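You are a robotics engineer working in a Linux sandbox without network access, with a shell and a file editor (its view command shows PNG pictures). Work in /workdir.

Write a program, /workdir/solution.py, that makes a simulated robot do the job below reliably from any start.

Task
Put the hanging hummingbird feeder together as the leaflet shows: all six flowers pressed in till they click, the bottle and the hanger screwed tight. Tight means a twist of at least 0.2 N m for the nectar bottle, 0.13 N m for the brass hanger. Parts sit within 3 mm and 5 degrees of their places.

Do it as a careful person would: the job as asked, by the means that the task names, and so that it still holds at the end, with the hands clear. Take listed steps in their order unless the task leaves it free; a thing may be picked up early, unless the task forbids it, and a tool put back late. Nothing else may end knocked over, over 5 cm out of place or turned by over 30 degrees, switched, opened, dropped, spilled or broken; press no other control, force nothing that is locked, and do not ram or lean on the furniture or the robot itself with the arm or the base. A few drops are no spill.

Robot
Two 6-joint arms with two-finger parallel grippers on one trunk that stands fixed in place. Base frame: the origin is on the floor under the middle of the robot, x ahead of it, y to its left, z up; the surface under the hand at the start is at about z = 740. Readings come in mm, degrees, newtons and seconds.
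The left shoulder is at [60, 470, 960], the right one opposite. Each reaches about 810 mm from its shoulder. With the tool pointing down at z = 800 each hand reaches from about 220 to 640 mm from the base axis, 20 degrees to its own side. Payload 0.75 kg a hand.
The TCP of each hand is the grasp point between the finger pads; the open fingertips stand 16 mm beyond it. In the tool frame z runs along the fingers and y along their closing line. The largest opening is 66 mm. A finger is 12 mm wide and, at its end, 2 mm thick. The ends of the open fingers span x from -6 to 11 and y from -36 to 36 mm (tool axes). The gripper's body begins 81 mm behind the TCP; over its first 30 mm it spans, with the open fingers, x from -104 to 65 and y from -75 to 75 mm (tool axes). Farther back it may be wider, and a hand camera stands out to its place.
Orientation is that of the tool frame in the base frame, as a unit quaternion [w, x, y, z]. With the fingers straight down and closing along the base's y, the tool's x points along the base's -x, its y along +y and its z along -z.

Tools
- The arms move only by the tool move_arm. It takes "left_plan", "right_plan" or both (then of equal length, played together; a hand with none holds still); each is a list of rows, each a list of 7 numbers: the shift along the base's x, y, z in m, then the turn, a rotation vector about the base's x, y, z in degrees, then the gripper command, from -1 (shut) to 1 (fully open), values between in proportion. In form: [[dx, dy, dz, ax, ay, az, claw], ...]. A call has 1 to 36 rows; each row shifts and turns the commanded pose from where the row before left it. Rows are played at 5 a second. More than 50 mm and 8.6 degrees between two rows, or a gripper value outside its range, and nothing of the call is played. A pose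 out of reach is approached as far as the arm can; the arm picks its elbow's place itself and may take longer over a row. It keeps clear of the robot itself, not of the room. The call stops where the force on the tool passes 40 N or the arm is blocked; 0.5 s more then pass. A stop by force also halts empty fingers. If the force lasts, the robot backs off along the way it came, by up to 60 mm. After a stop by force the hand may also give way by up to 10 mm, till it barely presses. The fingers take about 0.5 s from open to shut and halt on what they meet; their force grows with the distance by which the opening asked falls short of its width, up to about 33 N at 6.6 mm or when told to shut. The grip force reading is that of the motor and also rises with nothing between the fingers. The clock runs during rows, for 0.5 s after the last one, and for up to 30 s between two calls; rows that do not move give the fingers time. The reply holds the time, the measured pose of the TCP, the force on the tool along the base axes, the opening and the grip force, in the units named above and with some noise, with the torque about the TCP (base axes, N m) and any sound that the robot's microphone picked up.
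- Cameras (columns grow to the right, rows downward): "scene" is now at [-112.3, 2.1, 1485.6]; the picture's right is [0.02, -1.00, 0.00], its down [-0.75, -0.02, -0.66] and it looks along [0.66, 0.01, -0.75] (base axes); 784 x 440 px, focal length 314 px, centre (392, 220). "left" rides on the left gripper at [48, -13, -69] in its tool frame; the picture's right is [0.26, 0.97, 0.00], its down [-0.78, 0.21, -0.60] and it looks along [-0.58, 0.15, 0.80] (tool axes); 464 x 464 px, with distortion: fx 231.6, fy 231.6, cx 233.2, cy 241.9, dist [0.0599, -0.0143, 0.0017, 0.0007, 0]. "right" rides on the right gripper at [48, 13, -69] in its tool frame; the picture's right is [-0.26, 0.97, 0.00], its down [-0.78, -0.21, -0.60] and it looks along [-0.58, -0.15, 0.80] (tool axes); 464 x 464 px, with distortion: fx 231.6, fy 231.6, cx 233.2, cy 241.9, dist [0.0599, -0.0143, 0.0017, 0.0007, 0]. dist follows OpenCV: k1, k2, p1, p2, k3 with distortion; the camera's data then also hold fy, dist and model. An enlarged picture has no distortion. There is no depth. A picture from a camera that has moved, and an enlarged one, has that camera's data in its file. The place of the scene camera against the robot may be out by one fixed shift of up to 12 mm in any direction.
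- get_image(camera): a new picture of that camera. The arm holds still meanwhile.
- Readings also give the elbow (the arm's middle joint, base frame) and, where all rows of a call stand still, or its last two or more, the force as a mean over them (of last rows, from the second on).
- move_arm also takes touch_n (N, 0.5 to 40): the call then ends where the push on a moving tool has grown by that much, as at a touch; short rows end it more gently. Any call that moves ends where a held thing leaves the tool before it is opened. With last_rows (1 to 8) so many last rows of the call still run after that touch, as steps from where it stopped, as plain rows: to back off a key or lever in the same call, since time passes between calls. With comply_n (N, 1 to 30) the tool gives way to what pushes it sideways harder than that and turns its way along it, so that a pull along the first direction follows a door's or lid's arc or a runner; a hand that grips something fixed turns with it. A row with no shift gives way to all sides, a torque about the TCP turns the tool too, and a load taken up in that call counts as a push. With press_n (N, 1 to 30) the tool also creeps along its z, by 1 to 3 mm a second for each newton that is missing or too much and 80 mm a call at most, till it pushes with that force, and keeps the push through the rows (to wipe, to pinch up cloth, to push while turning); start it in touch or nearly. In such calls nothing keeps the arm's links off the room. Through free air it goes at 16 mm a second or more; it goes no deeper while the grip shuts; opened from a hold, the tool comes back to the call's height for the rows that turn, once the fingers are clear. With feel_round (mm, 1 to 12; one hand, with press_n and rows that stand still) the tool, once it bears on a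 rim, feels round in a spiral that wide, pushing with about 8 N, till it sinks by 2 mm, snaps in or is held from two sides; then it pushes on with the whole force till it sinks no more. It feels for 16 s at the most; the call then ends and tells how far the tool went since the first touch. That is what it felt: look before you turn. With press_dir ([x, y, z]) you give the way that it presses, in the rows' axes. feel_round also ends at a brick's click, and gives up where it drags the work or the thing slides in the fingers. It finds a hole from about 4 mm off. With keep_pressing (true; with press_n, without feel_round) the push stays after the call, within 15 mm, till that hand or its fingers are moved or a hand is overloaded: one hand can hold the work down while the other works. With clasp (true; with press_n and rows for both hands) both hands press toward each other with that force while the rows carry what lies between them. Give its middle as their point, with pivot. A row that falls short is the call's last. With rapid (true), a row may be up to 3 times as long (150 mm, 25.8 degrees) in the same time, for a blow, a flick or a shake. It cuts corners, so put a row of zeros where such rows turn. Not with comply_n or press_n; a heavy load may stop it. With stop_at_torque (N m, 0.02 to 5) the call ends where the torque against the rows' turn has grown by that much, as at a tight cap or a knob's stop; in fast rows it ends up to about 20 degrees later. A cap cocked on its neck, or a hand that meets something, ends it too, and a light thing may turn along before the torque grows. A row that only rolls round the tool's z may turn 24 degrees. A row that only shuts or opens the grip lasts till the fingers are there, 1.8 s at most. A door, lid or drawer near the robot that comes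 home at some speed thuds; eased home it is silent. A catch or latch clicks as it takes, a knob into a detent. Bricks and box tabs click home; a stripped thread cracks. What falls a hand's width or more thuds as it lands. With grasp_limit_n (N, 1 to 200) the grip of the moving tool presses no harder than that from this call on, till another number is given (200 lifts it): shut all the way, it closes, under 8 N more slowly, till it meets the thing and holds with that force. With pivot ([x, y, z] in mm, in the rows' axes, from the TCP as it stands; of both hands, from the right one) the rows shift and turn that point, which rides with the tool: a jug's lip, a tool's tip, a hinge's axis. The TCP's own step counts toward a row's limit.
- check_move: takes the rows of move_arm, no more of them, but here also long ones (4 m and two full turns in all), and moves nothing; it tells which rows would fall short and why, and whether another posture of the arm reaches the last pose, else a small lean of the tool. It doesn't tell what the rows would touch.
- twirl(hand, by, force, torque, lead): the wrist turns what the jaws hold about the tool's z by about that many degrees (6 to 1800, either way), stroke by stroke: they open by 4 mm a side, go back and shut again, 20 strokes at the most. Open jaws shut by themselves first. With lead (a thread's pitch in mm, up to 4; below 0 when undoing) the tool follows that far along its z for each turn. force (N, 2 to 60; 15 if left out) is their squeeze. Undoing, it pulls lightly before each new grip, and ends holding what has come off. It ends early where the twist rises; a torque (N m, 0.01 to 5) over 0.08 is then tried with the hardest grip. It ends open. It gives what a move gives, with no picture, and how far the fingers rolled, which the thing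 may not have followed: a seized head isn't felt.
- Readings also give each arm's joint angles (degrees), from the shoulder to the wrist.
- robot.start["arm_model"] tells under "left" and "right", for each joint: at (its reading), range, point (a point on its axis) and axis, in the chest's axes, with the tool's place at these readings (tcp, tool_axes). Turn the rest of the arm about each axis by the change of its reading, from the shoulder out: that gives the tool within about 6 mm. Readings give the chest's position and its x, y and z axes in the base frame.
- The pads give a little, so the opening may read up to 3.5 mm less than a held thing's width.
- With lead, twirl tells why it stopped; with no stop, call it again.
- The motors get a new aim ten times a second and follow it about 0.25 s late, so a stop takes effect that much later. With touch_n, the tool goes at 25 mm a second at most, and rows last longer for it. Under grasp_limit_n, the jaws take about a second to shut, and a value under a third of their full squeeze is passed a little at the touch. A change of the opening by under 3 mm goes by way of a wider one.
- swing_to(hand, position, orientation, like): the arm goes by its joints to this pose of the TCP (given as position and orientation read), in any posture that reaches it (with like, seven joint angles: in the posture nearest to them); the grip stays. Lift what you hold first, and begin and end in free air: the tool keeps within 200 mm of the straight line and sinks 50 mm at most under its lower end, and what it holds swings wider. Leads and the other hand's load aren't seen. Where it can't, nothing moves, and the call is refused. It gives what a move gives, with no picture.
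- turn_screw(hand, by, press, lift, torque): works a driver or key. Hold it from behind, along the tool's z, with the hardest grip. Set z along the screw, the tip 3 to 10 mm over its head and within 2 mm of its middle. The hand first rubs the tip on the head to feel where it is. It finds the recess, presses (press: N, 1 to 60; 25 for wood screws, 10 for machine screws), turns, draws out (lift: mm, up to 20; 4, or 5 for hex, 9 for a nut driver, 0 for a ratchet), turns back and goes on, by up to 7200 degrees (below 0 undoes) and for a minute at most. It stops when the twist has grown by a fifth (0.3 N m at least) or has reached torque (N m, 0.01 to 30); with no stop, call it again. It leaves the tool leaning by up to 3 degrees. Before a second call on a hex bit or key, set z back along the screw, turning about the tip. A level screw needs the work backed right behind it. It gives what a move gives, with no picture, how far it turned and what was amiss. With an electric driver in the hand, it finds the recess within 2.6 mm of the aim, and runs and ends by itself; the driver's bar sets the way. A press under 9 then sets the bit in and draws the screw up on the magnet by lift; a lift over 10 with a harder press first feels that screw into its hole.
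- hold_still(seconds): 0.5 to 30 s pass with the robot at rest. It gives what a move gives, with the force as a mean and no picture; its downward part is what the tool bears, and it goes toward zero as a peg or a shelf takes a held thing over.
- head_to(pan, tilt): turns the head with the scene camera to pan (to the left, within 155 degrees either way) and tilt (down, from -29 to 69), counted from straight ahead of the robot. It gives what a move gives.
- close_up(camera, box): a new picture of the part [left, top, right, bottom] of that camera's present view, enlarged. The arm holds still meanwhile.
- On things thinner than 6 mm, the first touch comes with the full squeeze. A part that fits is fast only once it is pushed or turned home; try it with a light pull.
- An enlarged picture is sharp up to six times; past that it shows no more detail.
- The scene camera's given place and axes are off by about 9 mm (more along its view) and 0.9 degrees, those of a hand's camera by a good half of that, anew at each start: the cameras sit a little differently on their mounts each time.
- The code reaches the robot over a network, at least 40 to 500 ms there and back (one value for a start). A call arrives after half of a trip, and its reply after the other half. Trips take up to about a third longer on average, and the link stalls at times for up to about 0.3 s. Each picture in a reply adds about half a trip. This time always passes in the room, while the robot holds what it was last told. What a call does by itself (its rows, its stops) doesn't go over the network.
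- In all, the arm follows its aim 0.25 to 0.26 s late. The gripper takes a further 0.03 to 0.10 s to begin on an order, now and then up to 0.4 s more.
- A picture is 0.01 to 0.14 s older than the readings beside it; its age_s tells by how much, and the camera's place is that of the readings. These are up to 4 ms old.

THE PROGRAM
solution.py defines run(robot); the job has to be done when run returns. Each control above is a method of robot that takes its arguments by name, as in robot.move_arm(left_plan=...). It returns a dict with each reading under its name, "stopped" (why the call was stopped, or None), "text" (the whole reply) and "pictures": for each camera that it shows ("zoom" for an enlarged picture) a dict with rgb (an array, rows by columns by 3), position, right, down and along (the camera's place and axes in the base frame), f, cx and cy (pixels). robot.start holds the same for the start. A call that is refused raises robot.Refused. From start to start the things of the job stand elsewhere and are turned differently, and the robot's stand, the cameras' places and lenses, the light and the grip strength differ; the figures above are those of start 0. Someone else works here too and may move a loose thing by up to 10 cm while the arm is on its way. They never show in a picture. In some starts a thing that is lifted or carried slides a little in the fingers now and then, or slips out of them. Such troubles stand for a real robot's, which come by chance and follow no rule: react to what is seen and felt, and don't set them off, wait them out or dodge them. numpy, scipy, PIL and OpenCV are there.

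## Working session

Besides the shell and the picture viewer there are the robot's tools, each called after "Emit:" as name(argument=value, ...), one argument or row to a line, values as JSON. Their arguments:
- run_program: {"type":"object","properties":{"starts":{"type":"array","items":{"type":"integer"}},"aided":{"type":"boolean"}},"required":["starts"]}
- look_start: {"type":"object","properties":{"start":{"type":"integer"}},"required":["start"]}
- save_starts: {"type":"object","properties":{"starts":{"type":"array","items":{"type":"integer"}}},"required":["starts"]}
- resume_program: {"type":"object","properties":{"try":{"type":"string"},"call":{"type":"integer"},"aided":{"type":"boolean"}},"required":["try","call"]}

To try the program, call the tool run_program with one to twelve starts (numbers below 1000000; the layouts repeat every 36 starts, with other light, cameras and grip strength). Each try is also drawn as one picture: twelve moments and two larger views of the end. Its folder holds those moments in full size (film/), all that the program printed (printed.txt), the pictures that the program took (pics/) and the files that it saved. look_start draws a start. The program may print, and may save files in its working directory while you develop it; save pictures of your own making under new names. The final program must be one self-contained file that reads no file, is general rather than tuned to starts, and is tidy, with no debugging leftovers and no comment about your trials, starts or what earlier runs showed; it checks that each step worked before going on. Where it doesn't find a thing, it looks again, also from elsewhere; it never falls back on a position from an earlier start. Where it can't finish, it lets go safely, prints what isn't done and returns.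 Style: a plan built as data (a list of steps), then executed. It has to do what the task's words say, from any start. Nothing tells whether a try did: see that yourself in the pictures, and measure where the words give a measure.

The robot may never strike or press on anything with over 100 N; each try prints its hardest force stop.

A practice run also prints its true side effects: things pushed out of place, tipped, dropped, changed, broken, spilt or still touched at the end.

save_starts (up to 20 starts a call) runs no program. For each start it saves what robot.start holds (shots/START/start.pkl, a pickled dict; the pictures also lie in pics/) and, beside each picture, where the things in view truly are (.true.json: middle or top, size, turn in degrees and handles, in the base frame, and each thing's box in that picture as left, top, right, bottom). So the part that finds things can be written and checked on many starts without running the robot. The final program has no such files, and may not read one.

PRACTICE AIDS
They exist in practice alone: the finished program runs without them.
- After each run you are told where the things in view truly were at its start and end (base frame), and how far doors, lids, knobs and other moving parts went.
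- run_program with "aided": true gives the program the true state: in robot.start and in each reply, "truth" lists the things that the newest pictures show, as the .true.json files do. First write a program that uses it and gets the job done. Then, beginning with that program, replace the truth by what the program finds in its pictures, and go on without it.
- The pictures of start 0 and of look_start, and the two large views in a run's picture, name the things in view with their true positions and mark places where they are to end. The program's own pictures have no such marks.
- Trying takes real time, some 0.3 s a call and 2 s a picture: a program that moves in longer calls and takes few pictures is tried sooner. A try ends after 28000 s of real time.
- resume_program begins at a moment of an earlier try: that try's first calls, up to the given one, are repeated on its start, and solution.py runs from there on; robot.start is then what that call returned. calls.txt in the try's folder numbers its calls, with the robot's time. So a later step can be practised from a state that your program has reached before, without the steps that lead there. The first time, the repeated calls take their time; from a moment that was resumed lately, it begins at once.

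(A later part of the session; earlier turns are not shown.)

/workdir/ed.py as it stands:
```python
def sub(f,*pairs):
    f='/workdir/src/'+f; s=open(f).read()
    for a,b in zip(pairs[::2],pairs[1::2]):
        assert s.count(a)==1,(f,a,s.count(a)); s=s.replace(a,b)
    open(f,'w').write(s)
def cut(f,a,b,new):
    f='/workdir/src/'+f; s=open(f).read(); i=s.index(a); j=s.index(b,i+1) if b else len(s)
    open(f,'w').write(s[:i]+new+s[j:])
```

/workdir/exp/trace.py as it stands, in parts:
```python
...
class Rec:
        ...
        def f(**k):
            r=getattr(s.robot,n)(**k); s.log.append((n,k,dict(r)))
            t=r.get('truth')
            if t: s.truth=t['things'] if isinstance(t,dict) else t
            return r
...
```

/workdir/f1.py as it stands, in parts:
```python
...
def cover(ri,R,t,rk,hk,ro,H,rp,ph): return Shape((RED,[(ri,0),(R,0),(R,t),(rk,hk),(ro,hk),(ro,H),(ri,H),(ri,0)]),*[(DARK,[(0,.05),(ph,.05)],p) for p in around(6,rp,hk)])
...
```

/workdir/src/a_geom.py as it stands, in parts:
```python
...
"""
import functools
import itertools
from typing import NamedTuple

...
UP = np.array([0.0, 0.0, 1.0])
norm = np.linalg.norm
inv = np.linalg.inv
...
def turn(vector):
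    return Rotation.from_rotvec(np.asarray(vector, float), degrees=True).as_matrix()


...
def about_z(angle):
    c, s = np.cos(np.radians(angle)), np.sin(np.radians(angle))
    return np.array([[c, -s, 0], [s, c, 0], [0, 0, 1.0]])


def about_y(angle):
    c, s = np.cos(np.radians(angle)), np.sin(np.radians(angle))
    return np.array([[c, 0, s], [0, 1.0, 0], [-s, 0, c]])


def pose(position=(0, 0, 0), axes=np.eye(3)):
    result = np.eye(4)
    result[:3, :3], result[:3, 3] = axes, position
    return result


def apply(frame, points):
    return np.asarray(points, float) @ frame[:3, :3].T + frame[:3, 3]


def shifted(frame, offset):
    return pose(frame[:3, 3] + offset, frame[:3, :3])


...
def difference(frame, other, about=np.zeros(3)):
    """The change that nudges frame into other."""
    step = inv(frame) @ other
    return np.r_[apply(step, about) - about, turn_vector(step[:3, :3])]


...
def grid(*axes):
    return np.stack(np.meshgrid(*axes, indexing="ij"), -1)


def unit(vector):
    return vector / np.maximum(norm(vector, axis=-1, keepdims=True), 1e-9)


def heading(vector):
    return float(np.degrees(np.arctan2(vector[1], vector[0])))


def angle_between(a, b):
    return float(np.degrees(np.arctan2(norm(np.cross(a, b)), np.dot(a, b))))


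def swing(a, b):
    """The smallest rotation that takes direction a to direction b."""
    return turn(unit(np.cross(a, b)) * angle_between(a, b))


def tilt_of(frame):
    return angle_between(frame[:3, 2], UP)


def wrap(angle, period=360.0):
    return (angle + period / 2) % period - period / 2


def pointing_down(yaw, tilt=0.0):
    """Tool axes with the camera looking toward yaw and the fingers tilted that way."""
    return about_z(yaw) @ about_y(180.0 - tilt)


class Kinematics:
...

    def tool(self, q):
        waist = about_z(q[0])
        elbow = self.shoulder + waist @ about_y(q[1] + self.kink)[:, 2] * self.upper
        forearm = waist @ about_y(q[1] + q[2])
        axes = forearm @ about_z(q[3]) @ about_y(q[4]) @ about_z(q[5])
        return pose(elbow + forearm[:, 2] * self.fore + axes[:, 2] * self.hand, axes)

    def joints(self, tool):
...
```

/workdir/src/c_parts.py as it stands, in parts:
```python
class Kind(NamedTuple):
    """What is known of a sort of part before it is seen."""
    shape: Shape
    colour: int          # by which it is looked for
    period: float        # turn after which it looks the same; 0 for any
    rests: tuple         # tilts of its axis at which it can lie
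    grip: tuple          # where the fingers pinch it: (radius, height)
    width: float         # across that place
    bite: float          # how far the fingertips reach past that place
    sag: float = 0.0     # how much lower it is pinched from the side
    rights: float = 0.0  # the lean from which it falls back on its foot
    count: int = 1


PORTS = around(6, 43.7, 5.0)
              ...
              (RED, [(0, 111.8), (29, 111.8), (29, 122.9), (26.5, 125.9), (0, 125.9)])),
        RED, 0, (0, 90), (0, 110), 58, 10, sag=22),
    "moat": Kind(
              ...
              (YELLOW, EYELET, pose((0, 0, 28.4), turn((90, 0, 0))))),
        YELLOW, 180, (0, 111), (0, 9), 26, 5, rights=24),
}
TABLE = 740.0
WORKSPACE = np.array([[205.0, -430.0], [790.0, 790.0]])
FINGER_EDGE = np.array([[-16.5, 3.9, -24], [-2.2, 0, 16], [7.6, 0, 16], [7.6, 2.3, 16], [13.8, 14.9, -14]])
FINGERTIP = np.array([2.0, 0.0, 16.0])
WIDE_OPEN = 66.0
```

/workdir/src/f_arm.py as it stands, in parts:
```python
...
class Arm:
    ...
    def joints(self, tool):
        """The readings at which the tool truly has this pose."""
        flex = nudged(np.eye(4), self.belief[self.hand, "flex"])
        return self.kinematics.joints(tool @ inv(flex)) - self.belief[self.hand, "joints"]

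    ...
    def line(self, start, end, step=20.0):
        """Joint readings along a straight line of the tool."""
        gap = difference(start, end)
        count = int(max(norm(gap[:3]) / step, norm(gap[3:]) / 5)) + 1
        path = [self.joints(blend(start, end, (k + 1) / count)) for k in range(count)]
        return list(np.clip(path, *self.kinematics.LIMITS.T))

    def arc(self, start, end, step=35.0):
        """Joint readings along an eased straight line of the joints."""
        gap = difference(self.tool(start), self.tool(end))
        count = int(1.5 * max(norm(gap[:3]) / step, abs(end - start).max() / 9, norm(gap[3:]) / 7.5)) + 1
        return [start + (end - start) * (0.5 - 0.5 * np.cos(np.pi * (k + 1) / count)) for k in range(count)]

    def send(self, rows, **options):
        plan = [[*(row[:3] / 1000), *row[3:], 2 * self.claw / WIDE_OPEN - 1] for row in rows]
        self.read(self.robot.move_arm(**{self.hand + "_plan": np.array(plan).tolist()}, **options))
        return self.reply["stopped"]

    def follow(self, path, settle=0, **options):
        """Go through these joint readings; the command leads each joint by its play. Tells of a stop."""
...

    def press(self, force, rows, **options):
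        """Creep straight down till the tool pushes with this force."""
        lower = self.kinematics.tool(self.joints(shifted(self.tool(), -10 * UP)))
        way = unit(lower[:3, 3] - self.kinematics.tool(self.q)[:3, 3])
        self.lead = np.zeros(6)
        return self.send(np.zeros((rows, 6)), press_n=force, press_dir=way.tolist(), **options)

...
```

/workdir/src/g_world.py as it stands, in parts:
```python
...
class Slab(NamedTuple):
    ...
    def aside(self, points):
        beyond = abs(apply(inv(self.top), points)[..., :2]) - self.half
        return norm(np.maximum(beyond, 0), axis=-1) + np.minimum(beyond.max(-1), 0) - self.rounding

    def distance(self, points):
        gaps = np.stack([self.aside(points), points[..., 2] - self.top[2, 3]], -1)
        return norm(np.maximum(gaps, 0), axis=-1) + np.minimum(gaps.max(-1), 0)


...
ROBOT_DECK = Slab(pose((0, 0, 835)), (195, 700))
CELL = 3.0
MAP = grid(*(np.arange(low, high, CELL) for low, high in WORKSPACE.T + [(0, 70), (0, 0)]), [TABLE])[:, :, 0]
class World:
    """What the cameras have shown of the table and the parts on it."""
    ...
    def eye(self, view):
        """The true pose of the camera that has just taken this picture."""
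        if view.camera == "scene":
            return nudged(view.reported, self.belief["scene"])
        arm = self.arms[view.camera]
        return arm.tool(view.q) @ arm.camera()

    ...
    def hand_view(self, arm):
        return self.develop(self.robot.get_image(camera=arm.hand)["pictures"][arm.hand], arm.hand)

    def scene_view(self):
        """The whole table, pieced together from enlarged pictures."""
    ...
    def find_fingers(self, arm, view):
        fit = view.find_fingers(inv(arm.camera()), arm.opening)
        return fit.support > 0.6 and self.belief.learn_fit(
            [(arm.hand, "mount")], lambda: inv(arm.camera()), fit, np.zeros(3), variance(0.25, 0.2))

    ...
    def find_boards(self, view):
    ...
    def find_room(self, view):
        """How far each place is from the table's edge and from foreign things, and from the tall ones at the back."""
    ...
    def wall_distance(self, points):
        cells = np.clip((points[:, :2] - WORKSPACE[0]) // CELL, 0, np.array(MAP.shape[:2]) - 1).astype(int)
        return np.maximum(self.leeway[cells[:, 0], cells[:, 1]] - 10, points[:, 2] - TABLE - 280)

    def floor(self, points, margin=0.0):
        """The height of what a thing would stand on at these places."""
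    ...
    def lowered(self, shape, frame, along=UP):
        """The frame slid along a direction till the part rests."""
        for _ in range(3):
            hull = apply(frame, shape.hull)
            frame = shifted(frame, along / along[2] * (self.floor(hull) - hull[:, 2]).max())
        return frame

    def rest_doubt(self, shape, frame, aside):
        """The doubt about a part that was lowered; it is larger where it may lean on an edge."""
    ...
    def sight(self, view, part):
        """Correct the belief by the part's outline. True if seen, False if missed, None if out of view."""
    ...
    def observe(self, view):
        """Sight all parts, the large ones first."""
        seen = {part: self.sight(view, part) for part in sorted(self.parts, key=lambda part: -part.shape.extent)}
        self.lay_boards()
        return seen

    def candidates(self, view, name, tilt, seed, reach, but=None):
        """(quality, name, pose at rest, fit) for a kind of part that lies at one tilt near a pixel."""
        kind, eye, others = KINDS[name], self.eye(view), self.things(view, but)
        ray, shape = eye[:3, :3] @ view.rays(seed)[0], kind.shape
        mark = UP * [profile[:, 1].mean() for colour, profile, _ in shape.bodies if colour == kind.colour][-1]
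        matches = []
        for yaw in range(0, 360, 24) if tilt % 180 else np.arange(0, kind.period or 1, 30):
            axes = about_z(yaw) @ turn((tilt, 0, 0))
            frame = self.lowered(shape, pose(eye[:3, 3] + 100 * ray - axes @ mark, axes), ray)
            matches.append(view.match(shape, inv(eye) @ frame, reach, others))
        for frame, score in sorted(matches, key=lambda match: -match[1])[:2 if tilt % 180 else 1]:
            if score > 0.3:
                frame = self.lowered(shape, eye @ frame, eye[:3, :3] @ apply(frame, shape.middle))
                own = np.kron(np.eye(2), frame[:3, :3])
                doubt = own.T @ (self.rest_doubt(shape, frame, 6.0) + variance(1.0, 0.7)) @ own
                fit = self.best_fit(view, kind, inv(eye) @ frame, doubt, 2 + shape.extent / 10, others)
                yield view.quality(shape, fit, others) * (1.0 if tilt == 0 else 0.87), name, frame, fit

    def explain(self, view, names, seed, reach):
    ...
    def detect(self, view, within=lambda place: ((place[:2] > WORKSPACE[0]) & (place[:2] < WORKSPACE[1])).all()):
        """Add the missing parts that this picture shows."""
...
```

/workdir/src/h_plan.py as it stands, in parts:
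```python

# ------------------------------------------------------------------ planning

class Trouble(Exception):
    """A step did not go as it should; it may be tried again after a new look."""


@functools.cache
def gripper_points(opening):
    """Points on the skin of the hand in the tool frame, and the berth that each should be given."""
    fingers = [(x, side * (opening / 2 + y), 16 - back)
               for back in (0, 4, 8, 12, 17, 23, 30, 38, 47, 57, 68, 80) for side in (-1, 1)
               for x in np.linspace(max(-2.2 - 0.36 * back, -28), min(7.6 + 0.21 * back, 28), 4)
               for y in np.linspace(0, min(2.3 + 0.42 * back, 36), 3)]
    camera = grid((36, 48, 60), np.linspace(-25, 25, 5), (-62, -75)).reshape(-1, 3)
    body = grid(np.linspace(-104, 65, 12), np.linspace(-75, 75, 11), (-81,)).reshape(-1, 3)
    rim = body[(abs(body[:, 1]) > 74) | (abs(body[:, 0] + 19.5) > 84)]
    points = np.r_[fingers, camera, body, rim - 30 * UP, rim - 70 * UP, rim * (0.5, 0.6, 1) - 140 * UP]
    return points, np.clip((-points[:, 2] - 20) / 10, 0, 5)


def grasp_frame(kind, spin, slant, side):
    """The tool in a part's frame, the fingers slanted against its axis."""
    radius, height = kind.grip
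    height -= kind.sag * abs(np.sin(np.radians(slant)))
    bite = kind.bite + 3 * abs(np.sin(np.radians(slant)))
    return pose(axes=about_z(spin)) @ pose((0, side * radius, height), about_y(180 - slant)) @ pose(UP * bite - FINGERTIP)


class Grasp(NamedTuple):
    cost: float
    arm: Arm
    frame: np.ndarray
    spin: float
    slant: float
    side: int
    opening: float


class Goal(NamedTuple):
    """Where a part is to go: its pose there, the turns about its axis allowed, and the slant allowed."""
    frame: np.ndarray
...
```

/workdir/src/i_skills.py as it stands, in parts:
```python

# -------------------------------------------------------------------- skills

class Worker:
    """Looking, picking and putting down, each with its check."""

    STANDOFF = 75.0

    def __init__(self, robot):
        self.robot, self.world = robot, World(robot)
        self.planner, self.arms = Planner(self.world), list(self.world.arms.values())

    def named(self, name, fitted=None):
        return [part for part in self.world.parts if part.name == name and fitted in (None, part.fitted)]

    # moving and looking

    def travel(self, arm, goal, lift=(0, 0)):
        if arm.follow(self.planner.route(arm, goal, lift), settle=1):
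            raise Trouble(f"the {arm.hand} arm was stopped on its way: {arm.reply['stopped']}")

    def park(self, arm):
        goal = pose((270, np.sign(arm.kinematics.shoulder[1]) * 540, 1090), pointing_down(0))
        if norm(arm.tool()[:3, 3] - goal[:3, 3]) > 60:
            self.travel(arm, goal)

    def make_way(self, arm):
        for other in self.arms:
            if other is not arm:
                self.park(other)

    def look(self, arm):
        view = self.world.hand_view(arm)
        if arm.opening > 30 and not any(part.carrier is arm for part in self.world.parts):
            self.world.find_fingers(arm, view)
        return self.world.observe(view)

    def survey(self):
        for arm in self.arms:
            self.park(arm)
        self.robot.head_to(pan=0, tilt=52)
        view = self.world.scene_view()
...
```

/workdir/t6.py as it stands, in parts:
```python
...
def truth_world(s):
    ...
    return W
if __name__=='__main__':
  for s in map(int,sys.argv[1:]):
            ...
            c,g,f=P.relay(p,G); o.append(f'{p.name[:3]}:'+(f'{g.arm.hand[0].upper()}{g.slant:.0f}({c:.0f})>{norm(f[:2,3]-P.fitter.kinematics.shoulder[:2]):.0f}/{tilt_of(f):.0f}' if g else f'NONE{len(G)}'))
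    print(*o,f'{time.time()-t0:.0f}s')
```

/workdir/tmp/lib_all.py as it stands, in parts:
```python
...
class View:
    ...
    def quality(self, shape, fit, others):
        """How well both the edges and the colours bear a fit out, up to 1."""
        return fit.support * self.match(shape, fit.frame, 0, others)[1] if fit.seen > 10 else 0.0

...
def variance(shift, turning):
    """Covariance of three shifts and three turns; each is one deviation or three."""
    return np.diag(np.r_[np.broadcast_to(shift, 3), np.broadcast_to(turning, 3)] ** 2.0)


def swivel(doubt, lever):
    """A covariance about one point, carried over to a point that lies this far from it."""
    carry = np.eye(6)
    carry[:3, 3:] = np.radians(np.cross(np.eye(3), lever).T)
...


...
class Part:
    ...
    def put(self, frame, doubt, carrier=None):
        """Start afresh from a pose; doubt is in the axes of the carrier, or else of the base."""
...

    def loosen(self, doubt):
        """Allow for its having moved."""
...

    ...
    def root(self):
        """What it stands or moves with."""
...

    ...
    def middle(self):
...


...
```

```bash
cd /workdir && python3 - <<'EOF'
from ed import *
sub('a_geom.py','''    def tool(self, q):
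        waist = about_z(q[0])
        elbow = self.shoulder + waist @ about_y(q[1] + self.kink)[:, 2] * self.upper
        forearm = waist @ about_y(q[1] + q[2])
        axes = forearm @ about_z(q[3]) @ about_y(q[4]) @ about_z(q[5])
        return pose(elbow + forearm[:, 2] * self.fore + axes[:, 2] * self.hand, axes)
''','''    def links(self, q):
        """Where the shoulder, the elbow and the wrist are."""
        upper, fore = (about_z(q[0]) @ about_y(q[1] + bend)[:, 2] for bend in (self.kink, q[2]))
        return np.cumsum([self.shoulder, upper * self.upper, fore * self.fore], axis=0)

    def tool(self, q):
        axes = about_z(q[0]) @ about_y(q[1] + q[2]) @ about_z(q[3]) @ about_y(q[4]) @ about_z(q[5])
        return pose(self.links(q)[2] + axes[:, 2] * self.hand, axes)
''','from typing import NamedTuple','from typing import Callable, NamedTuple')
sub('c_parts.py',"    count: int = 1\n","    count: int = 1\n    screwed: bool = False\n","58, 10, sag=22)","58, 10, sag=22, screwed=True)","26, 5, rights=24)","26, 5, rights=24, screwed=True)")
cut('f_arm.py','    def press(self',None,'''    def pushing(self, force):
        """The options that make a call push straight down."""
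        lower = self.kinematics.tool(self.joints(shifted(self.tool(), -10 * UP)))
        return {"press_n": force, "press_dir": unit(lower[:3, 3] - self.kinematics.tool(self.q)[:3, 3]).tolist()}

    def press(self, force, rows, **options):
        """Creep straight down till the tool pushes with this force."""
        self.lead = np.zeros(6)
        return self.send(np.zeros((rows, 6)), **self.pushing(force), **options)

    def twist(self, centre, angle, step, force, torque):
        """Turn clockwise about an upright axis while pushing down, till the twist reaches a torque."""
        start = shifted(self.tool(), -centre)
        path = [self.joints(pose(centre, about_z(-turned)) @ start) for turned in np.arange(step, angle, step)]
        stopped = self.follow(path, stop_at_torque=torque, **self.pushing(force))
        self.lead = np.zeros(6)
        return stopped

    def torque(self):
        """The twist that the tool bears against a clockwise turn."""
        return self.reply[self.hand + "_ft_torque"][2]

    def grip(self, opening, **options):
        self.claw = float(np.clip(opening, 0, WIDE_OPEN))
        self.send(np.zeros((2, 6)), **options)
''')
open('src/h_plan.py','w').write('''

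# ------------------------------------------------------------------ planning

class Trouble(Exception):
    """A step did not go as it should; it may be tried again after a new look."""


@functools.cache
def gripper_points(opening):
    """Points on the skin of the hand in the tool frame, and the berth that each should be given."""
    fingers = [(x, side * (opening / 2 + y), 16 - back)
               for back in (0, 4, 8, 12, 17, 23, 30, 38, 47, 57, 68, 80) for side in (-1, 1)
               for x in np.linspace(max(-2.2 - 0.36 * back, -28), min(7.6 + 0.21 * back, 28), 4)
               for y in np.linspace(0, min(2.3 + 0.42 * back, 36), 3)]
    camera = grid((36, 48, 60), np.linspace(-25, 25, 5), (-62, -75)).reshape(-1, 3)
    body = grid(np.linspace(-104, 65, 12), np.linspace(-75, 75, 11), (-81,)).reshape(-1, 3)
    rim = body[(abs(body[:, 1]) > 74) | (abs(body[:, 0] + 19.5) > 84)]
    points = np.r_[fingers, camera, body, rim - 30 * UP, rim - 70 * UP, rim * (0.5, 0.6, 1) - 140 * UP]
    return points, np.clip((-points[:, 2] - 20) / 10, 0, 5)


def grasp_frame(kind, spin, slant, side=1):
    """The tool in a part's frame, the fingers slanted against its axis."""
    radius, height = kind.grip
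    height -= kind.sag * abs(np.sin(np.radians(slant)))
    bite = kind.bite + 3 * abs(np.sin(np.radians(slant)))
    tip = FINGERTIP * (not kind.screwed, 1, 1)
    return pose(axes=about_z(spin)) @ pose((0, side * radius, height), about_y(180 - slant)) @ pose(UP * bite - tip)


class Grasp(NamedTuple):
    cost: float
    arm: Arm
    frame: np.ndarray
    spin: float
    slant: float
    side: int
    opening: float


class Goal(NamedTuple):
    """Where a part is to go at any turn about its axis, the slant allowed, and a cost of the tool's pose."""
    frame: np.ndarray
    slant: float
    liking: Callable = lambda arm, tool: 0.0

    def frames(self):
        return [self.frame @ pose(UP * 4, about_z(angle)) for angle in range(0, 360, 15)]


class Move(NamedTuple):
    """A grasp of a part, and where it is to be set down unless it can go straight to its goal."""
    cost: float
    part: Part = None
    grasp: Grasp = None
    stop: np.ndarray = None


NO_MOVE = Move(np.inf)


class Planner:
    """Chooses grasps, places and paths that are in reach and clear of everything known."""

    TILTS = (0, 12, -12, 24, -24, 34, -34, 39, -39, 44, -44, 49, -49, 60, 70, 80, 90)

    def __init__(self, world):
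        self.world, self.site, self.fitter, self.ignored = world, None, None, None

    # clearance

    def obstacles(self, but=None):
        return [(part.shape, inv(part.frame())) for part in self.world.parts
                if part is not but and part is not self.ignored and not isinstance(part.root(), Arm)]

    def gaps(self, points, berth, obstacles):
        """The least distance of these points from each thing nearby."""
        gaps = [(points[:, 2] - berth).min() - TABLE, (self.world.wall_distance(points) - berth).min()]
        low = points[:, 2] - berth < TABLE + 125
        if low.any():
            gaps += [(slab.distance(points[low]) - berth[low]).min() for slab in [ROBOT_DECK, *self.world.slabs]]
        for shape, into in obstacles:
            local = apply(into, points)
            near = ((local - shape.middle) ** 2).sum(1) < (shape.extent + berth + 30) ** 2
            if near.any():
                gaps.append((shape.distance(local[near]) - berth[near]).min())
        return np.array(gaps)

    def arm_gaps(self, arm, tool, opening, obstacles):
        points, berth = gripper_points(round(opening))
        shoulder, elbow, wrist = arm.kinematics.links(arm.kinematics.joints(tool))
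        links = np.r_[np.linspace(shoulder, elbow, 8)[4:], np.linspace(elbow, wrist, 8)[1:]]
        return self.gaps(np.r_[apply(tool, points), links], np.r_[berth, [38] * len(links)], obstacles)

    def strain(self, arm, tool):
        """The cost of a posture; infinite out of reach."""
        slack = min(arm.slack(tool), arm.slack(shifted(tool, 25 * UP)) + 2)
        if slack < 2:
            return np.inf
        slant = angle_between(tool[:3, 2], -UP)
        return max(0.0, 16 - slack) + 0.3 * slant + 0.02 * abs(arm.kinematics.joints(tool)[5])

    def crowding(self, arm, tool, opening, obstacles):
        """The cost of the things close to a pose of the hand; infinite if it would touch."""
        gaps = self.arm_gaps(arm, tool, opening, obstacles)
        return np.inf if gaps.min() < 0.3 else 0.5 * (np.clip(7 - gaps, 0, 7) ** 2).sum()

    # grasps

    def grasps(self, part):
        """The best way to take a part where it lies, for each arm and slant."""
        kind, frame, obstacles = part.kind, part.frame(), self.obstacles()
        up, tilt = frame[2, :3], tilt_of(frame)
        bottom, solid = apply(frame, part.shape.hull)[:, 2].min(), not kind.grip[0]
        if 15 < tilt < 165:
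            spins = [(heading(-up), tilt), (heading(up), -tilt)]
        else:
            spins = [(spin, 0 if tilt < 90 else 180) for spin in np.arange(0, 360, 12)]
        grasps = []
        for arm, lean, side in itertools.product(self.world.arms.values(), self.TILTS, (1,) if solid else (1, -1)):
            options, best = [], {}
            for spin, slope in spins:
                slant = wrap(slope + lean)
                grasp = grasp_frame(kind, spin, slant, side)
                lack = max(0.0, bottom + 2.5 - apply(frame @ grasp, FINGER_EDGE[:3] * (1, 0, 1))[:, 2].min()) * solid
                grasp = shifted(grasp, up * lack)
                options.append((self.strain(arm, frame @ grasp) + 2 * lack, spin, slant, grasp))
            for (strain, spin, slant, grasp), gap in itertools.product(sorted(options, key=lambda o: o[0]), (6, 3.5)):
                cost, opening = strain + 3 * (6 - gap), min(WIDE_OPEN, kind.width + 2 * gap)
                limit = best[slant].cost if slant in best else np.inf
                if cost < limit and (cost := cost + self.crowding(arm, frame @ grasp, opening, obstacles)) < limit:
                    best[slant] = Grasp(cost, arm, grasp, spin, slant, side, opening)
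            grasps += best.values()
        return sorted(grasps, key=lambda grasp: grasp.cost)

    def placing(self, part, arm, grasp, frames, liking=lambda arm, tool: 0.0, limit=np.inf):
        """The cheapest of these poses of a held part, as (cost, pose); grasp is the tool in its frame."""
        obstacles, best = self.obstacles(part), (np.inf, None)
        options = [(self.strain(arm, frame @ grasp) + liking(arm, frame @ grasp), frame) for frame in frames]
        for strain, frame in sorted(options, key=lambda option: option[0]):
            if strain < limit:
                cost = strain + self.crowding(arm, frame @ grasp, min(WIDE_OPEN, part.kind.width + 8), obstacles)
                if cost < limit:
                    best, limit = (cost, frame), cost
        return best

    def direct(self, part, grasps, goal):
        """The best grasp that serves both to pick the part and to bring it to its goal."""
        best = NO_MOVE
        for grasp in grasps:
            cost = grasp.cost + 0.5 * abs(grasp.slant)
            if abs(grasp.slant) <= goal.slant and cost < best.cost:
                cost += self.placing(part, grasp.arm, grasp.frame, goal.frames(), goal.liking)[0]
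                best = Move(cost, part, grasp) if cost < best.cost else best
        return best

    # places on the table

    def room_at(self, spots, part, radius, ignore=()):
        """How much room is left round a circle at each of these spots."""
        cells = np.clip((spots[:, :2] - WORKSPACE[0]) // CELL, 0, np.array(MAP.shape[:2]) - 1).astype(int)
        room = self.world.room[cells[:, 0], cells[:, 1]] - radius
        for slab in self.world.slabs:
            rise = slab.top[2, 3] - spots[:, 2]
            span = radius if rise.max() > 10 else min(radius, part.shape.radius + 14)
            room = np.minimum(room, np.where(rise > 1, slab.aside(spots) - span + 6, np.inf))
        for other in self.world.parts:
            if other is not part and other not in ignore and not isinstance(other.root(), Arm):
                reach = other.shape.radius if tilt_of(other.frame()) < 15 else other.shape.extent
                room = np.minimum(room, norm(spots[:, :2] - other.middle()[:2], axis=1) - reach - radius)
        return room

    def free_spots(self, part, radius, ignore=()):
        """Level places with that much room, each with the room that is left over."""
        spots, foot = MAP[::4, ::4].reshape(-1, 3).copy(), part.shape.radius + 8
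        spots[:, 2] = self.world.floor(spots)
        level = (self.world.floor(spots, foot) == self.world.floor(spots, -foot)) & (spots[:, 2] < TABLE + 10)
        room = self.room_at(spots, part, radius, ignore)
        return spots[level & (room > 0)], room[level & (room > 0)]

    def relay(self, part, grasps, away=None):
        """A move to a place on the table from where the fitting hand can take the part upright."""
        spots, room = self.free_spots(part, part.shape.radius + 14)
        reach = norm(spots[:, :2] - self.fitter.kinematics.shoulder[:2], axis=1)
        costs = (np.clip(reach - 490, 0, None) * 0.3 + np.clip(reach - 560, 0, None) + np.clip(270 - reach, 0, None)
                 + 0.4 * np.clip(45 - room, 0, None) + 0.02 * norm(spots - part.middle(), axis=1))
        keep_off = 125 + part.shape.radius + 60 * (part.shape.height > 100)
        for place in [self.site] + [away] * (away is not None):
            costs += 5 * np.clip(keep_off - norm(spots[:, :2] - place[:2], axis=1), 0, None)
        best, tilt = NO_MOVE, tilt_of(part.frame())
        leans = [(0, 0)] + [(lean, 2 * lean) for lean in (12, 24) if lean <= part.kind.rights] + [(90, 150)] * (tilt > 150)
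        for grasp, (lean, extra) in itertools.product(grasps, leans):
            lean *= np.sign(grasp.slant)
            slope = abs(grasp.slant - lean)
            if slope > (50 if part.shape.height < 100 else 90):
                continue
            span = norm(spots[:, :2] - grasp.arm.kinematics.shoulder[:2], axis=1)
            within = np.flatnonzero(span < 580 + 200 * np.sin(np.radians(slope)))
            for index in within[np.argsort(costs[within])][:48:4]:
                cost = grasp.cost + extra + costs[index]
                if cost + 0.3 * slope < best.cost:
                    rest = self.world.lowered(part.shape, pose(spots[index], about_y(lean) @ about_z(-grasp.spin)))
                    frames = [pose(rest[:3, 3], about_z(yaw) @ rest[:3, :3]) for yaw in range(0, 360, 15)]
                    more, frame = self.placing(part, grasp.arm, grasp.frame, frames, limit=best.cost - cost)
                    best = Move(cost + more, part, grasp, frame) if more < np.inf else best
        return best

    def move_toward(self, part, goal):
        """The next move that brings a part to its goal or nearer to it."""
        grasps = self.grasps(part)
        move = self.direct(part, grasps, goal)
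        upright = self.placing(part, self.fitter, grasp_frame(part.kind, 0, 0), goal.frames(), goal.liking)[0]
        if move.cost > upright + 70:
            relay = self.relay(part, grasps)
            move = min(move, relay._replace(cost=relay.cost + upright + 70), key=lambda move: move.cost)
        return move

    def unblock(self, part, goal):
        """A move of the loose part that stands in the way of this one."""
        others = [other for other in self.world.parts if other is not part and not other.fitted]
        for other in sorted(others, key=lambda other: norm(other.middle() - part.middle()) - 2 * other.shape.extent):
            self.ignored = other
            freed = self.move_toward(part, goal).part
            self.ignored = None
            if freed and (move := self.relay(other, self.grasps(other), part.middle())).part:
                return move
        return NO_MOVE

    def choose_site(self, basin):
        """The place for the feeder, with room for the ring, and the hand that will fit the parts."""
        small = [part for part in self.world.parts if part.shape.radius < 30]
        spots, room = self.free_spots(basin, 100, small)
        here = basin.frame()[None, :3, 3]
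        spots, room = np.r_[here, spots], np.r_[self.room_at(here, basin, 94, small), room]
        costs = 0.3 * np.clip(30 - room, 0, None) + 0.03 * norm(spots - here, axis=1)
        costs[0] += -25 + 40 * max(0.0, -room[0]) + 200 * (tilt_of(basin.frame()) > 3)
        for part in small:
            costs += 60 * (norm(spots[:, :2] - part.middle()[:2], axis=1) < 98 + part.shape.radius)
        costs += np.clip(170 - self.world.wall_distance(spots), 0, None)
        options = []
        for arm in self.world.arms.values():
            reach = norm(spots[:, :2] - arm.kinematics.shoulder[:2], axis=1)
            total = costs + np.clip(reach - 490, 0, None) * 0.6 + np.clip(reach - 535, 0, None) * 5
            total += np.clip(260 - reach, 0, None) + 0.4 * sum(
                max(0.0, norm((part.middle() - arm.kinematics.shoulder)[:2]) - 700)
                for part in self.world.parts if part.shape.radius > 60)
            options.append((total.min(), arm, spots[total.argmin()]))
        _, self.fitter, self.site = min(options, key=lambda option: option[0])

    # paths

    def route(self, arm, goal, berth=22.0):
        """Joint readings for a way up, across and down to a pose, no higher than need be."""
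        start, obstacles = arm.tool(), self.obstacles()
        cargo = [apply(inv(start) @ part.frame(), part.shape.hull) for part in self.world.parts if part.root() is arm]
        best = (-np.inf, None)
        for first, last in sorted(itertools.product(range(0, 281, 35), repeat=2), key=sum):
            ends = [shifted(start, UP * first), shifted(goal, UP * last)]
            if any(rise and end[2, 3] > 1130 for rise, end in zip((first, last), ends)):
                continue
            up = arm.line(start, ends[0], 25) if first else [arm.q]
            over = np.clip(arm.joints(ends[1]), *arm.kinematics.LIMITS.T)
            across, least = arm.arc(up[-1], over), np.inf
            for q in across[:-1]:
                tool = arm.tool(q)
                gaps = [self.arm_gaps(arm, tool, max(arm.opening, arm.claw), obstacles)]
                gaps += [self.gaps(apply(tool, hull), np.zeros(len(hull)), obstacles) for hull in cargo]
                least = min(least, np.concatenate(gaps).min())
                if least <= best[0]:
                    break
            if least > best[0]:
                best = (least + 1, up + across + (arm.line(ends[1], goal, 25) if last else []))
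            if least > berth:
                break
        return best[1]
''')
open('src/i_skills.py','w').write('''

# -------------------------------------------------------------------- skills

class Worker:
    """Looking, picking and putting down, each with its check."""

    STANDOFF = 75.0

    def __init__(self, robot):
        self.robot, self.world = robot, World(robot)
        self.planner, self.arms = Planner(self.world), list(self.world.arms.values())
        self.grasp = None

    def named(self, name, fitted):
        return [part for part in self.world.parts if part.name == name and part.fitted == fitted]

    def held(self, arm):
        return next((part for part in self.world.parts if part.carrier is arm), None)

    # moving

    def check(self, arm, stopped):
        if stopped:
            raise Trouble(f"the {arm.hand} arm was stopped: {stopped}")

    def travel(self, arm, goal):
        self.check(arm, arm.follow(self.planner.route(arm, goal), settle=1))

    def slide(self, arm, offset, step=12.0):
        self.check(arm, arm.follow(arm.line(arm.tool(), shifted(arm.tool(), offset), step), settle=1))

    def approach(self, arm, goal, point=FINGERTIP, **options):
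        self.check(arm, arm.reach(goal, point, **options))

    def park(self, arm):
        goal = pose((270, np.sign(arm.kinematics.shoulder[1]) * 540, 1090), pointing_down(0))
        if norm(arm.tool()[:3, 3] - goal[:3, 3]) > 60:
            self.travel(arm, goal)

    def make_way(self, arm):
        for other in self.arms:
            if other is not arm:
                self.park(other)

    # looking

    def look(self, arm, *needed):
        """Correct the belief by the hand's camera; the needed parts must show in it."""
        view = self.world.hand_view(arm)
        if arm.opening > 30 and not self.held(arm):
            self.world.find_fingers(arm, view)
        seen = self.world.observe(view)
        for part in needed:
            if not (seen[part] or self.world.seek(view, part, (2, 5))):
                raise Trouble(f"the {part.name} is not where it was", part)
        return seen

    def survey(self):
        """Look over the whole table with both arms out of the way."""
        for arm in self.arms:
            self.park(arm)
        self.robot.head_to(pan=0, tilt=52)
        view, first = self.world.scene_view(), not self.world.parts
        self.world.find_boards(view)
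        self.world.review(view)
        self.world.detect(view)
        if first:
            for arm in self.arms:
                self.calibrate(arm)
            self.world.find_boards(view)
        self.world.find_room(view)

    def calibrate(self, arm):
        """Look at the large parts from a few postures, which shows how far the readings are off."""
        shoulder = arm.kinematics.shoulder * (1, 1, 0)
        offsets = [part.middle() * (1, 1, 0) - shoulder for part in self.world.parts if part.shape.extent > 50]
        offsets = sorted(offsets, key=norm)[:2]
        self.make_way(arm)
        for offset, roll, height in zip(offsets[::-1] * 2, (45, 0, -45), (1060, 1020, 1000)):
            spot = shoulder + unit(offset) * np.clip(norm(offset) - 30, 280, 500) + UP * height
            self.travel(arm, pose(spot, pointing_down(heading(offset) + roll)))
            self.look(arm)

    def search(self, name):
        """The loose parts of a kind; if none is known, look again, and then from elsewhere."""
        if not self.named(name, False):
            self.survey()
        for arm, bearing, roll in itertools.product(self.arms, (-50, -20, 15), (0, 100)):
            if self.named(name, False):
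                break
            bearing *= np.sign(arm.kinematics.shoulder[1])
            self.make_way(arm)
            spot = arm.kinematics.shoulder + about_z(bearing) @ (500, 0, 50)
            self.travel(arm, pose(spot, pointing_down(bearing + roll * np.sign(bearing))))
            view = self.world.hand_view(arm)
            self.world.observe(view)
            self.world.detect(view)
        if not self.named(name, False):
            raise Trouble(f"no loose {name} is to be seen")
        return self.named(name, False)

    # picking and putting down

    def pick(self, part, grasp, standoff=STANDOFF):
        arm, self.grasp = grasp.arm, grasp

        def tool(back):
            return part.frame() @ grasp.frame @ pose(-UP * back)

        self.make_way(arm)
        arm.claw = WIDE_OPEN
        if standoff:
            self.travel(arm, tool(standoff))
            part.loosen(variance((1.5, 1.5, 0.2), (0.2, 0.2, 2)))
            self.look(arm, part)
        self.approach(arm, tool(part.kind.bite + 22), tolerance=2.5)
        self.look(arm, part)
        arm.grip(grasp.opening)
        self.approach(arm, tool(part.kind.bite + 8), tolerance=1.5)
        self.approach(arm, tool(0), tolerance=1.3)
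        arm.grip(0)
        if not -6 < arm.opening - part.kind.width < 4:
            raise Trouble(f"the fingers missed the {part.name}", part)
        local = inv(arm.tool()) @ part.frame()
        pinch = apply(local, about_z(grasp.spin) @ (0, grasp.side * part.kind.grip[0], part.kind.grip[1]))
        doubt = swivel(variance((1.5, 0.7, 1.5), (2.5, 4, 6)), apply(local, part.shape.middle) - pinch)
        part.put(arm.tool() @ shifted(local, (0, -pinch[1], 0)), doubt, arm)

    def lift(self, part):
        self.slide(part.carrier, 40 * UP)
        self.look(part.carrier, part)

    def bring(self, part, target, height, **options):
        """Hold a part at a height over its target pose."""
        goal = shifted(target, UP * height) @ inv(part.local())
        self.approach(part.carrier, goal, part.local()[:3, 3], **options)

    def release(self, part, carrier=None):
        """Let go and draw the fingers back."""
        arm = part.carrier
        part.put(part.frame(), variance(1.5, (2, 2, 4)), carrier)
        arm.grip(part.kind.width + 10)
        self.slide(arm, -arm.tool()[:3, 2] * (part.kind.bite + 30), 10)

    def set_down(self, part, frame):
        arm = part.carrier
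        self.travel(arm, shifted(frame, UP * 30) @ inv(part.local()))
        part.loosen(variance(1.0, 2.0))
        self.look(arm, part)
        frame = self.world.lowered(part.shape, frame)
        self.bring(part, frame, 8, tolerance=4)
        self.slide(arm, -UP * (part.frame()[2, 3] - frame[2, 3] + 2), 3)
        self.release(part)
        rest = self.world.lowered(part.shape, pose(part.frame()[:3, 3], swing(part.frame()[:3, 2], UP) @ part.frame()[:3, :3]))
        part.put(rest, self.world.rest_doubt(part.shape, rest, 3.0))
        self.look(arm, part)

    def carry_out(self, move):
        self.pick(move.part, move.grasp)
        self.lift(move.part)
        if move.stop is not None:
            self.set_down(move.part, move.stop)

    def fetch(self, name, goal):
        """Take a part so that it can go to its goal; set it down on the way, or move another, if need be."""
        for _ in range(6):
            parts = self.search(name)
            parts.sort(key=lambda part: norm(part.middle() - self.planner.fitter.kinematics.shoulder))
            moves = itertools.chain((self.planner.move_toward(part, goal) for part in parts),
                                    (self.planner.unblock(part, goal) for part in parts))
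            move = next((move for move in moves if move.part), None)
            if move is None:
                break
            self.carry_out(move)
            if move.stop is None:
                return move.part
        raise Trouble(f"the {name} is out of reach")

    def let_go(self):
        """Set down what is held, open both hands and take them clear."""
        for arm in self.arms:
            part = self.held(arm)
            if part and arm.opening > part.kind.width - 8:
                self.put_away(part)
            elif part:
                self.world.parts.remove(part)
            if arm.tool()[2, 3] < 1000:
                arm.grip(max(arm.claw, arm.opening + 12))
                arm.follow(arm.line(arm.tool(), arm.tool() @ pose(-45 * UP), 10), settle=1)
            arm.grip(WIDE_OPEN)

    def put_away(self, part):
        """Find a held part a place on the table, as gently as can still be done."""
        arm = part.carrier
        try:
            self.slide(arm, 25 * UP)
            with contextlib.suppress(Trouble):
                self.look(arm, part)
            move = self.planner.relay(part, [self.grasp._replace(frame=inv(part.local()))])
            if move.part:
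                self.set_down(part, move.stop)
        except Trouble as trouble:
            print(f"while setting the {part.name} down:", trouble.args[0])
        if part.carrier is arm:
            arm.press(2, 36)
            self.world.parts.remove(part)
''')
sub('a_geom.py','import functools','import contextlib\nimport functools')
sub('g_world.py','''    def candidates(self''','''    def seek(self, view, part, spreads):
        """Sight a part that was missed, allowing for more and more movement."""
        for spread in spreads:
            if isinstance(part.carrier, Arm):
                part.loosen(variance(spread, 2.5 * spread))
            else:
                part.root().loosen(variance((spread, spread, 0.2), (0.2, 0.2, spread)))
                part.loosen(variance(0.3, (0.5, 0.5, 3 * spread)))
            if self.sight(view, part):
                return True
        return False

    def review(self, view):
        """Find the feeder again, and forget the loose parts that are not where they were."""
        fitted = [part for part in self.parts if part.fitted]
        if fitted:
            mark = max(fitted, key=lambda part: (part.name == "cover", part.shape.extent))
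            self.seek(view, mark, (3, 45))
        seen = self.observe(view)
        self.parts[:] = [part for part in self.parts if part.fitted or seen[part] or self.seek(view, part, (3,))]

    def candidates(self''',
'''                yield view.quality(shape, fit, others) * (1.0 if tilt == 0 else 0.87), name, frame, fit
''','''                refuted = sum(kind is other and abs(tilt_of(place) - tilt) < 20 and norm((place - frame)[:3, 3]) < 15
                              for other, place in self.refuted)
                yield view.quality(shape, fit, others) * 0.87 ** bool(tilt) * 0.7 ** refuted, name, frame, fit
''')
open('src/j_job.py','w').write('''

# ------------------------------------------------------------------- the job

class Thread(NamedTuple):
    turns: float   # about how many it takes
    torque: float  # N m to tighten to, with a margin over what counts as tight
    press: float   # N that keep the feeder from turning along


class Step(NamedTuple):
    action: str
    part: str
    onto: str = "table"
    seat: np.ndarray = np.eye(4)  # the part's final pose in the frame of what it goes onto
    entry: float = 0.0            # the height over the seat at which the two first meet
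    slant: float = 0.0            # how far the fingers may slant against its axis
    thread: Thread = None


PLAN = [
    Step("stand", "basin", slant=50),
    Step("slip_on", "ring", "basin", pose(12 * UP), entry=20, slant=35),
    Step("slip_on", "cover", "basin", pose(32 * UP), entry=16, slant=45),
    *[Step("click_in", "flower", "cover", port @ pose(-10.5 * UP), entry=10.5, slant=25) for port in PORTS],
    Step("screw_on", "bottle", "basin", pose(37.3 * UP), entry=10.7, thread=Thread(3, 0.35, 14)),
    Step("slip_on", "moat", "bottle", pose(124.5 * UP), entry=37.5, slant=35),
    Step("screw_on", "hanger", "bottle", pose(149.5 * UP), entry=12.5, thread=Thread(4, 0.22, 10)),
]


class Assembler(Worker):
    """The actions that the plan is made of."""

    ATTEMPTS = 5

    def base(self, step):
        return self.named(step.onto, True)[0]

    def goal(self, step):
        base = self.base(step)
        seat = base.frame() @ step.seat

        def liking(arm, tool):
            """A screw wants the wrist wound back, a flower the camera turned to the cover."""
            if step.thread:
                return 0.2 * (arm.kinematics.joints(tool)[5] + 170)
            return 0.2 * (norm(step.seat[:2, 3]) + tool[:2, 0] @ (base.frame() - seat)[:2, 3])

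        return Goal(seat, step.slant, liking)

    def clear_site(self):
        """Move small parts out of the place that the ring will take."""
        for part in list(self.world.parts):
            apart = norm((part.middle() - self.planner.site)[:2])
            if not part.fitted and part.shape.radius < 30 and apart < 97 + part.shape.radius:
                move = self.planner.relay(part, self.planner.grasps(part))
                if move.part:
                    self.carry_out(move)

    def hover(self, part, step):
        """Bring a held part just over the place where it goes in; gives its seat at the turn chosen."""
        arm, base, goal = part.carrier, self.base(step), self.goal(step)
        _, best = self.planner.placing(part, arm, inv(part.local()), goal.frames(), goal.liking)
        if best is None:
            raise Trouble(f"the {part.name} cannot be brought to its place as it is held")
        seat = inv(base.frame()) @ best @ pose(-4 * UP)
        self.travel(arm, shifted(best, UP * (step.entry + 26)) @ inv(part.local()))
        part.loosen(variance(1.0, 2.0))
        base.root().loosen(variance((1, 1, 0.1), (0.1, 0.1, 1)))
        for part_of_feeder in self.world.parts:
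            if part_of_feeder.fitted and part_of_feeder.name in ("ring", "cover"):
                part_of_feeder.loosen(variance(0.2, (0.1, 0.1, 3)))
        self.look(arm, part, self.landmark(step))
        for height, tolerance in ((12, 1.5), (5, 0.7)):
            self.bring(part, base.frame() @ seat, step.entry + height, tolerance=tolerance)
            self.look(arm, part)
        return seat

    def landmark(self, step):
        """The part by which the place of a step is seen; the cover hides the basin."""
        covers = self.named("cover", True)
        return covers[0] if covers and step.onto == "basin" else self.base(step)

    def height(self, part, step):
        """How far a part is over its seat."""
        return (inv(self.base(step).frame() @ step.seat) @ part.frame())[2, 3]

    def lower_in(self, part, step, depth):
        """Lower a held part till it is so deep in; feel round for the way if it bears on the rim."""
        arm = part.carrier
        for _ in range(3):
            seat = self.hover(part, step)
            arm.press(3, min(36, int(12 + step.entry / 1.5)))
            if self.height(part, step) > step.entry - max(depth, 4):
                arm.press(5, 36, feel_round=3)
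            part.loosen(variance(1.0, 2.0))
            self.look(arm, part)
            if self.height(part, step) < step.entry - depth:
                return seat
            self.slide(arm, 15 * UP)
        raise Trouble(f"the {part.name} does not go onto the {step.onto}")

    def confirm(self, part, step, arm):
        """See that a part that was let go sits in its seat, and count it as fitted."""
        base, yaw = self.base(step), heading((inv(step.seat) @ part.local())[:3, 0])
        seat = step.seat @ pose(axes=about_z(yaw))
        part.put(base.frame() @ seat, variance((1, 1, 2.5), (2, 2, 6)), base)
        base.root().loosen(variance((2, 2, 0.1), (0.1, 0.1, 2)))
        seen = self.look(arm)[part]
        miss = difference(seat, part.local(), part.shape.middle)
        if seen and (miss[2] > 3.5 or norm(miss[3:5]) > 4.5 + 20 / part.shape.radius):
            part.put(part.frame(), variance(2.0, 3.0))
            raise Trouble(f"the {part.name} does not sit in its place")
        part.put(base.frame() @ seat @ pose(axes=about_z(miss[5])), variance(0.4, (0.3, 0.3, 4)), base)
        part.fitted = True

    # actions

    def stand(self, step):
        """Stand the basin where there is room and where one hand can do all the fitting."""
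        basin = self.search(step.part)[0]
        self.planner.choose_site(basin)
        self.clear_site()
        if norm((basin.frame()[:3, 3] - self.planner.site)[:2]) > 8:
            goal = Goal(pose(self.planner.site), step.slant)
            basin = self.fetch(step.part, goal)
            _, frame = self.planner.placing(basin, basin.carrier, inv(basin.local()), goal.frames())
            if frame is None:
                raise Trouble("the basin cannot be brought to its place as it is held")
            self.set_down(basin, frame)
        basin.fitted = True

    def slip_on(self, step):
        self.planner.site = self.base(step).frame()[:3, 3]
        if step.onto == "basin":
            self.clear_site()
        part = self.fetch(step.part, self.goal(step))
        arm = part.carrier
        self.lower_in(part, step, 7)
        arm.press(1, 4)
        self.release(part, self.base(step))
        self.confirm(part, step, arm)

    def click_in(self, step):
        flower = self.fetch(step.part, self.goal(step))
        arm = flower.carrier
        for _ in range(3):
            self.hover(flower, step)
            arm.press(10, 16, feel_round=3)
            clicked = self.clicked(arm)
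            arm.press(1, 4)
            if clicked:
                break
            flower.loosen(variance(1.5, 3.0))
            self.look(arm, flower)
            if self.height(flower, step) < step.entry - 4:
                break
            self.slide(arm, 15 * UP)
        else:
            raise Trouble("the flower does not go into its port")
        self.release(flower, self.base(step))
        if not clicked:
            self.poke(flower, step, arm)
        self.confirm(flower, step, arm)

    def clicked(self, arm):
        return any(sound in str(arm.reply.get("heard")) for sound in ("snap", "click"))

    def poke(self, flower, step, arm):
        """Press a flower that stands in its port home with the shut fingertips."""
        self.look(arm)
        arm.grip(0)
        top = apply(self.base(step).frame() @ step.seat, UP * (flower.shape.height + 8))
        self.approach(arm, shifted(arm.tool(), top - apply(arm.tool(), FINGERTIP)), tolerance=1.2)
        for force in (12, 22):
            arm.press(force, 10)
            if self.clicked(arm):
                break
        self.slide(arm, 35 * UP)
        arm.grip(WIDE_OPEN)

    def screw_on(self, step):
        part, base, thread = self.fetch(step.part, self.goal(step)), self.base(step), step.thread
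        arm = part.carrier
        self.lower_in(part, step, -1)
        for stroke in range(int(thread.turns * 1.3) + 5):
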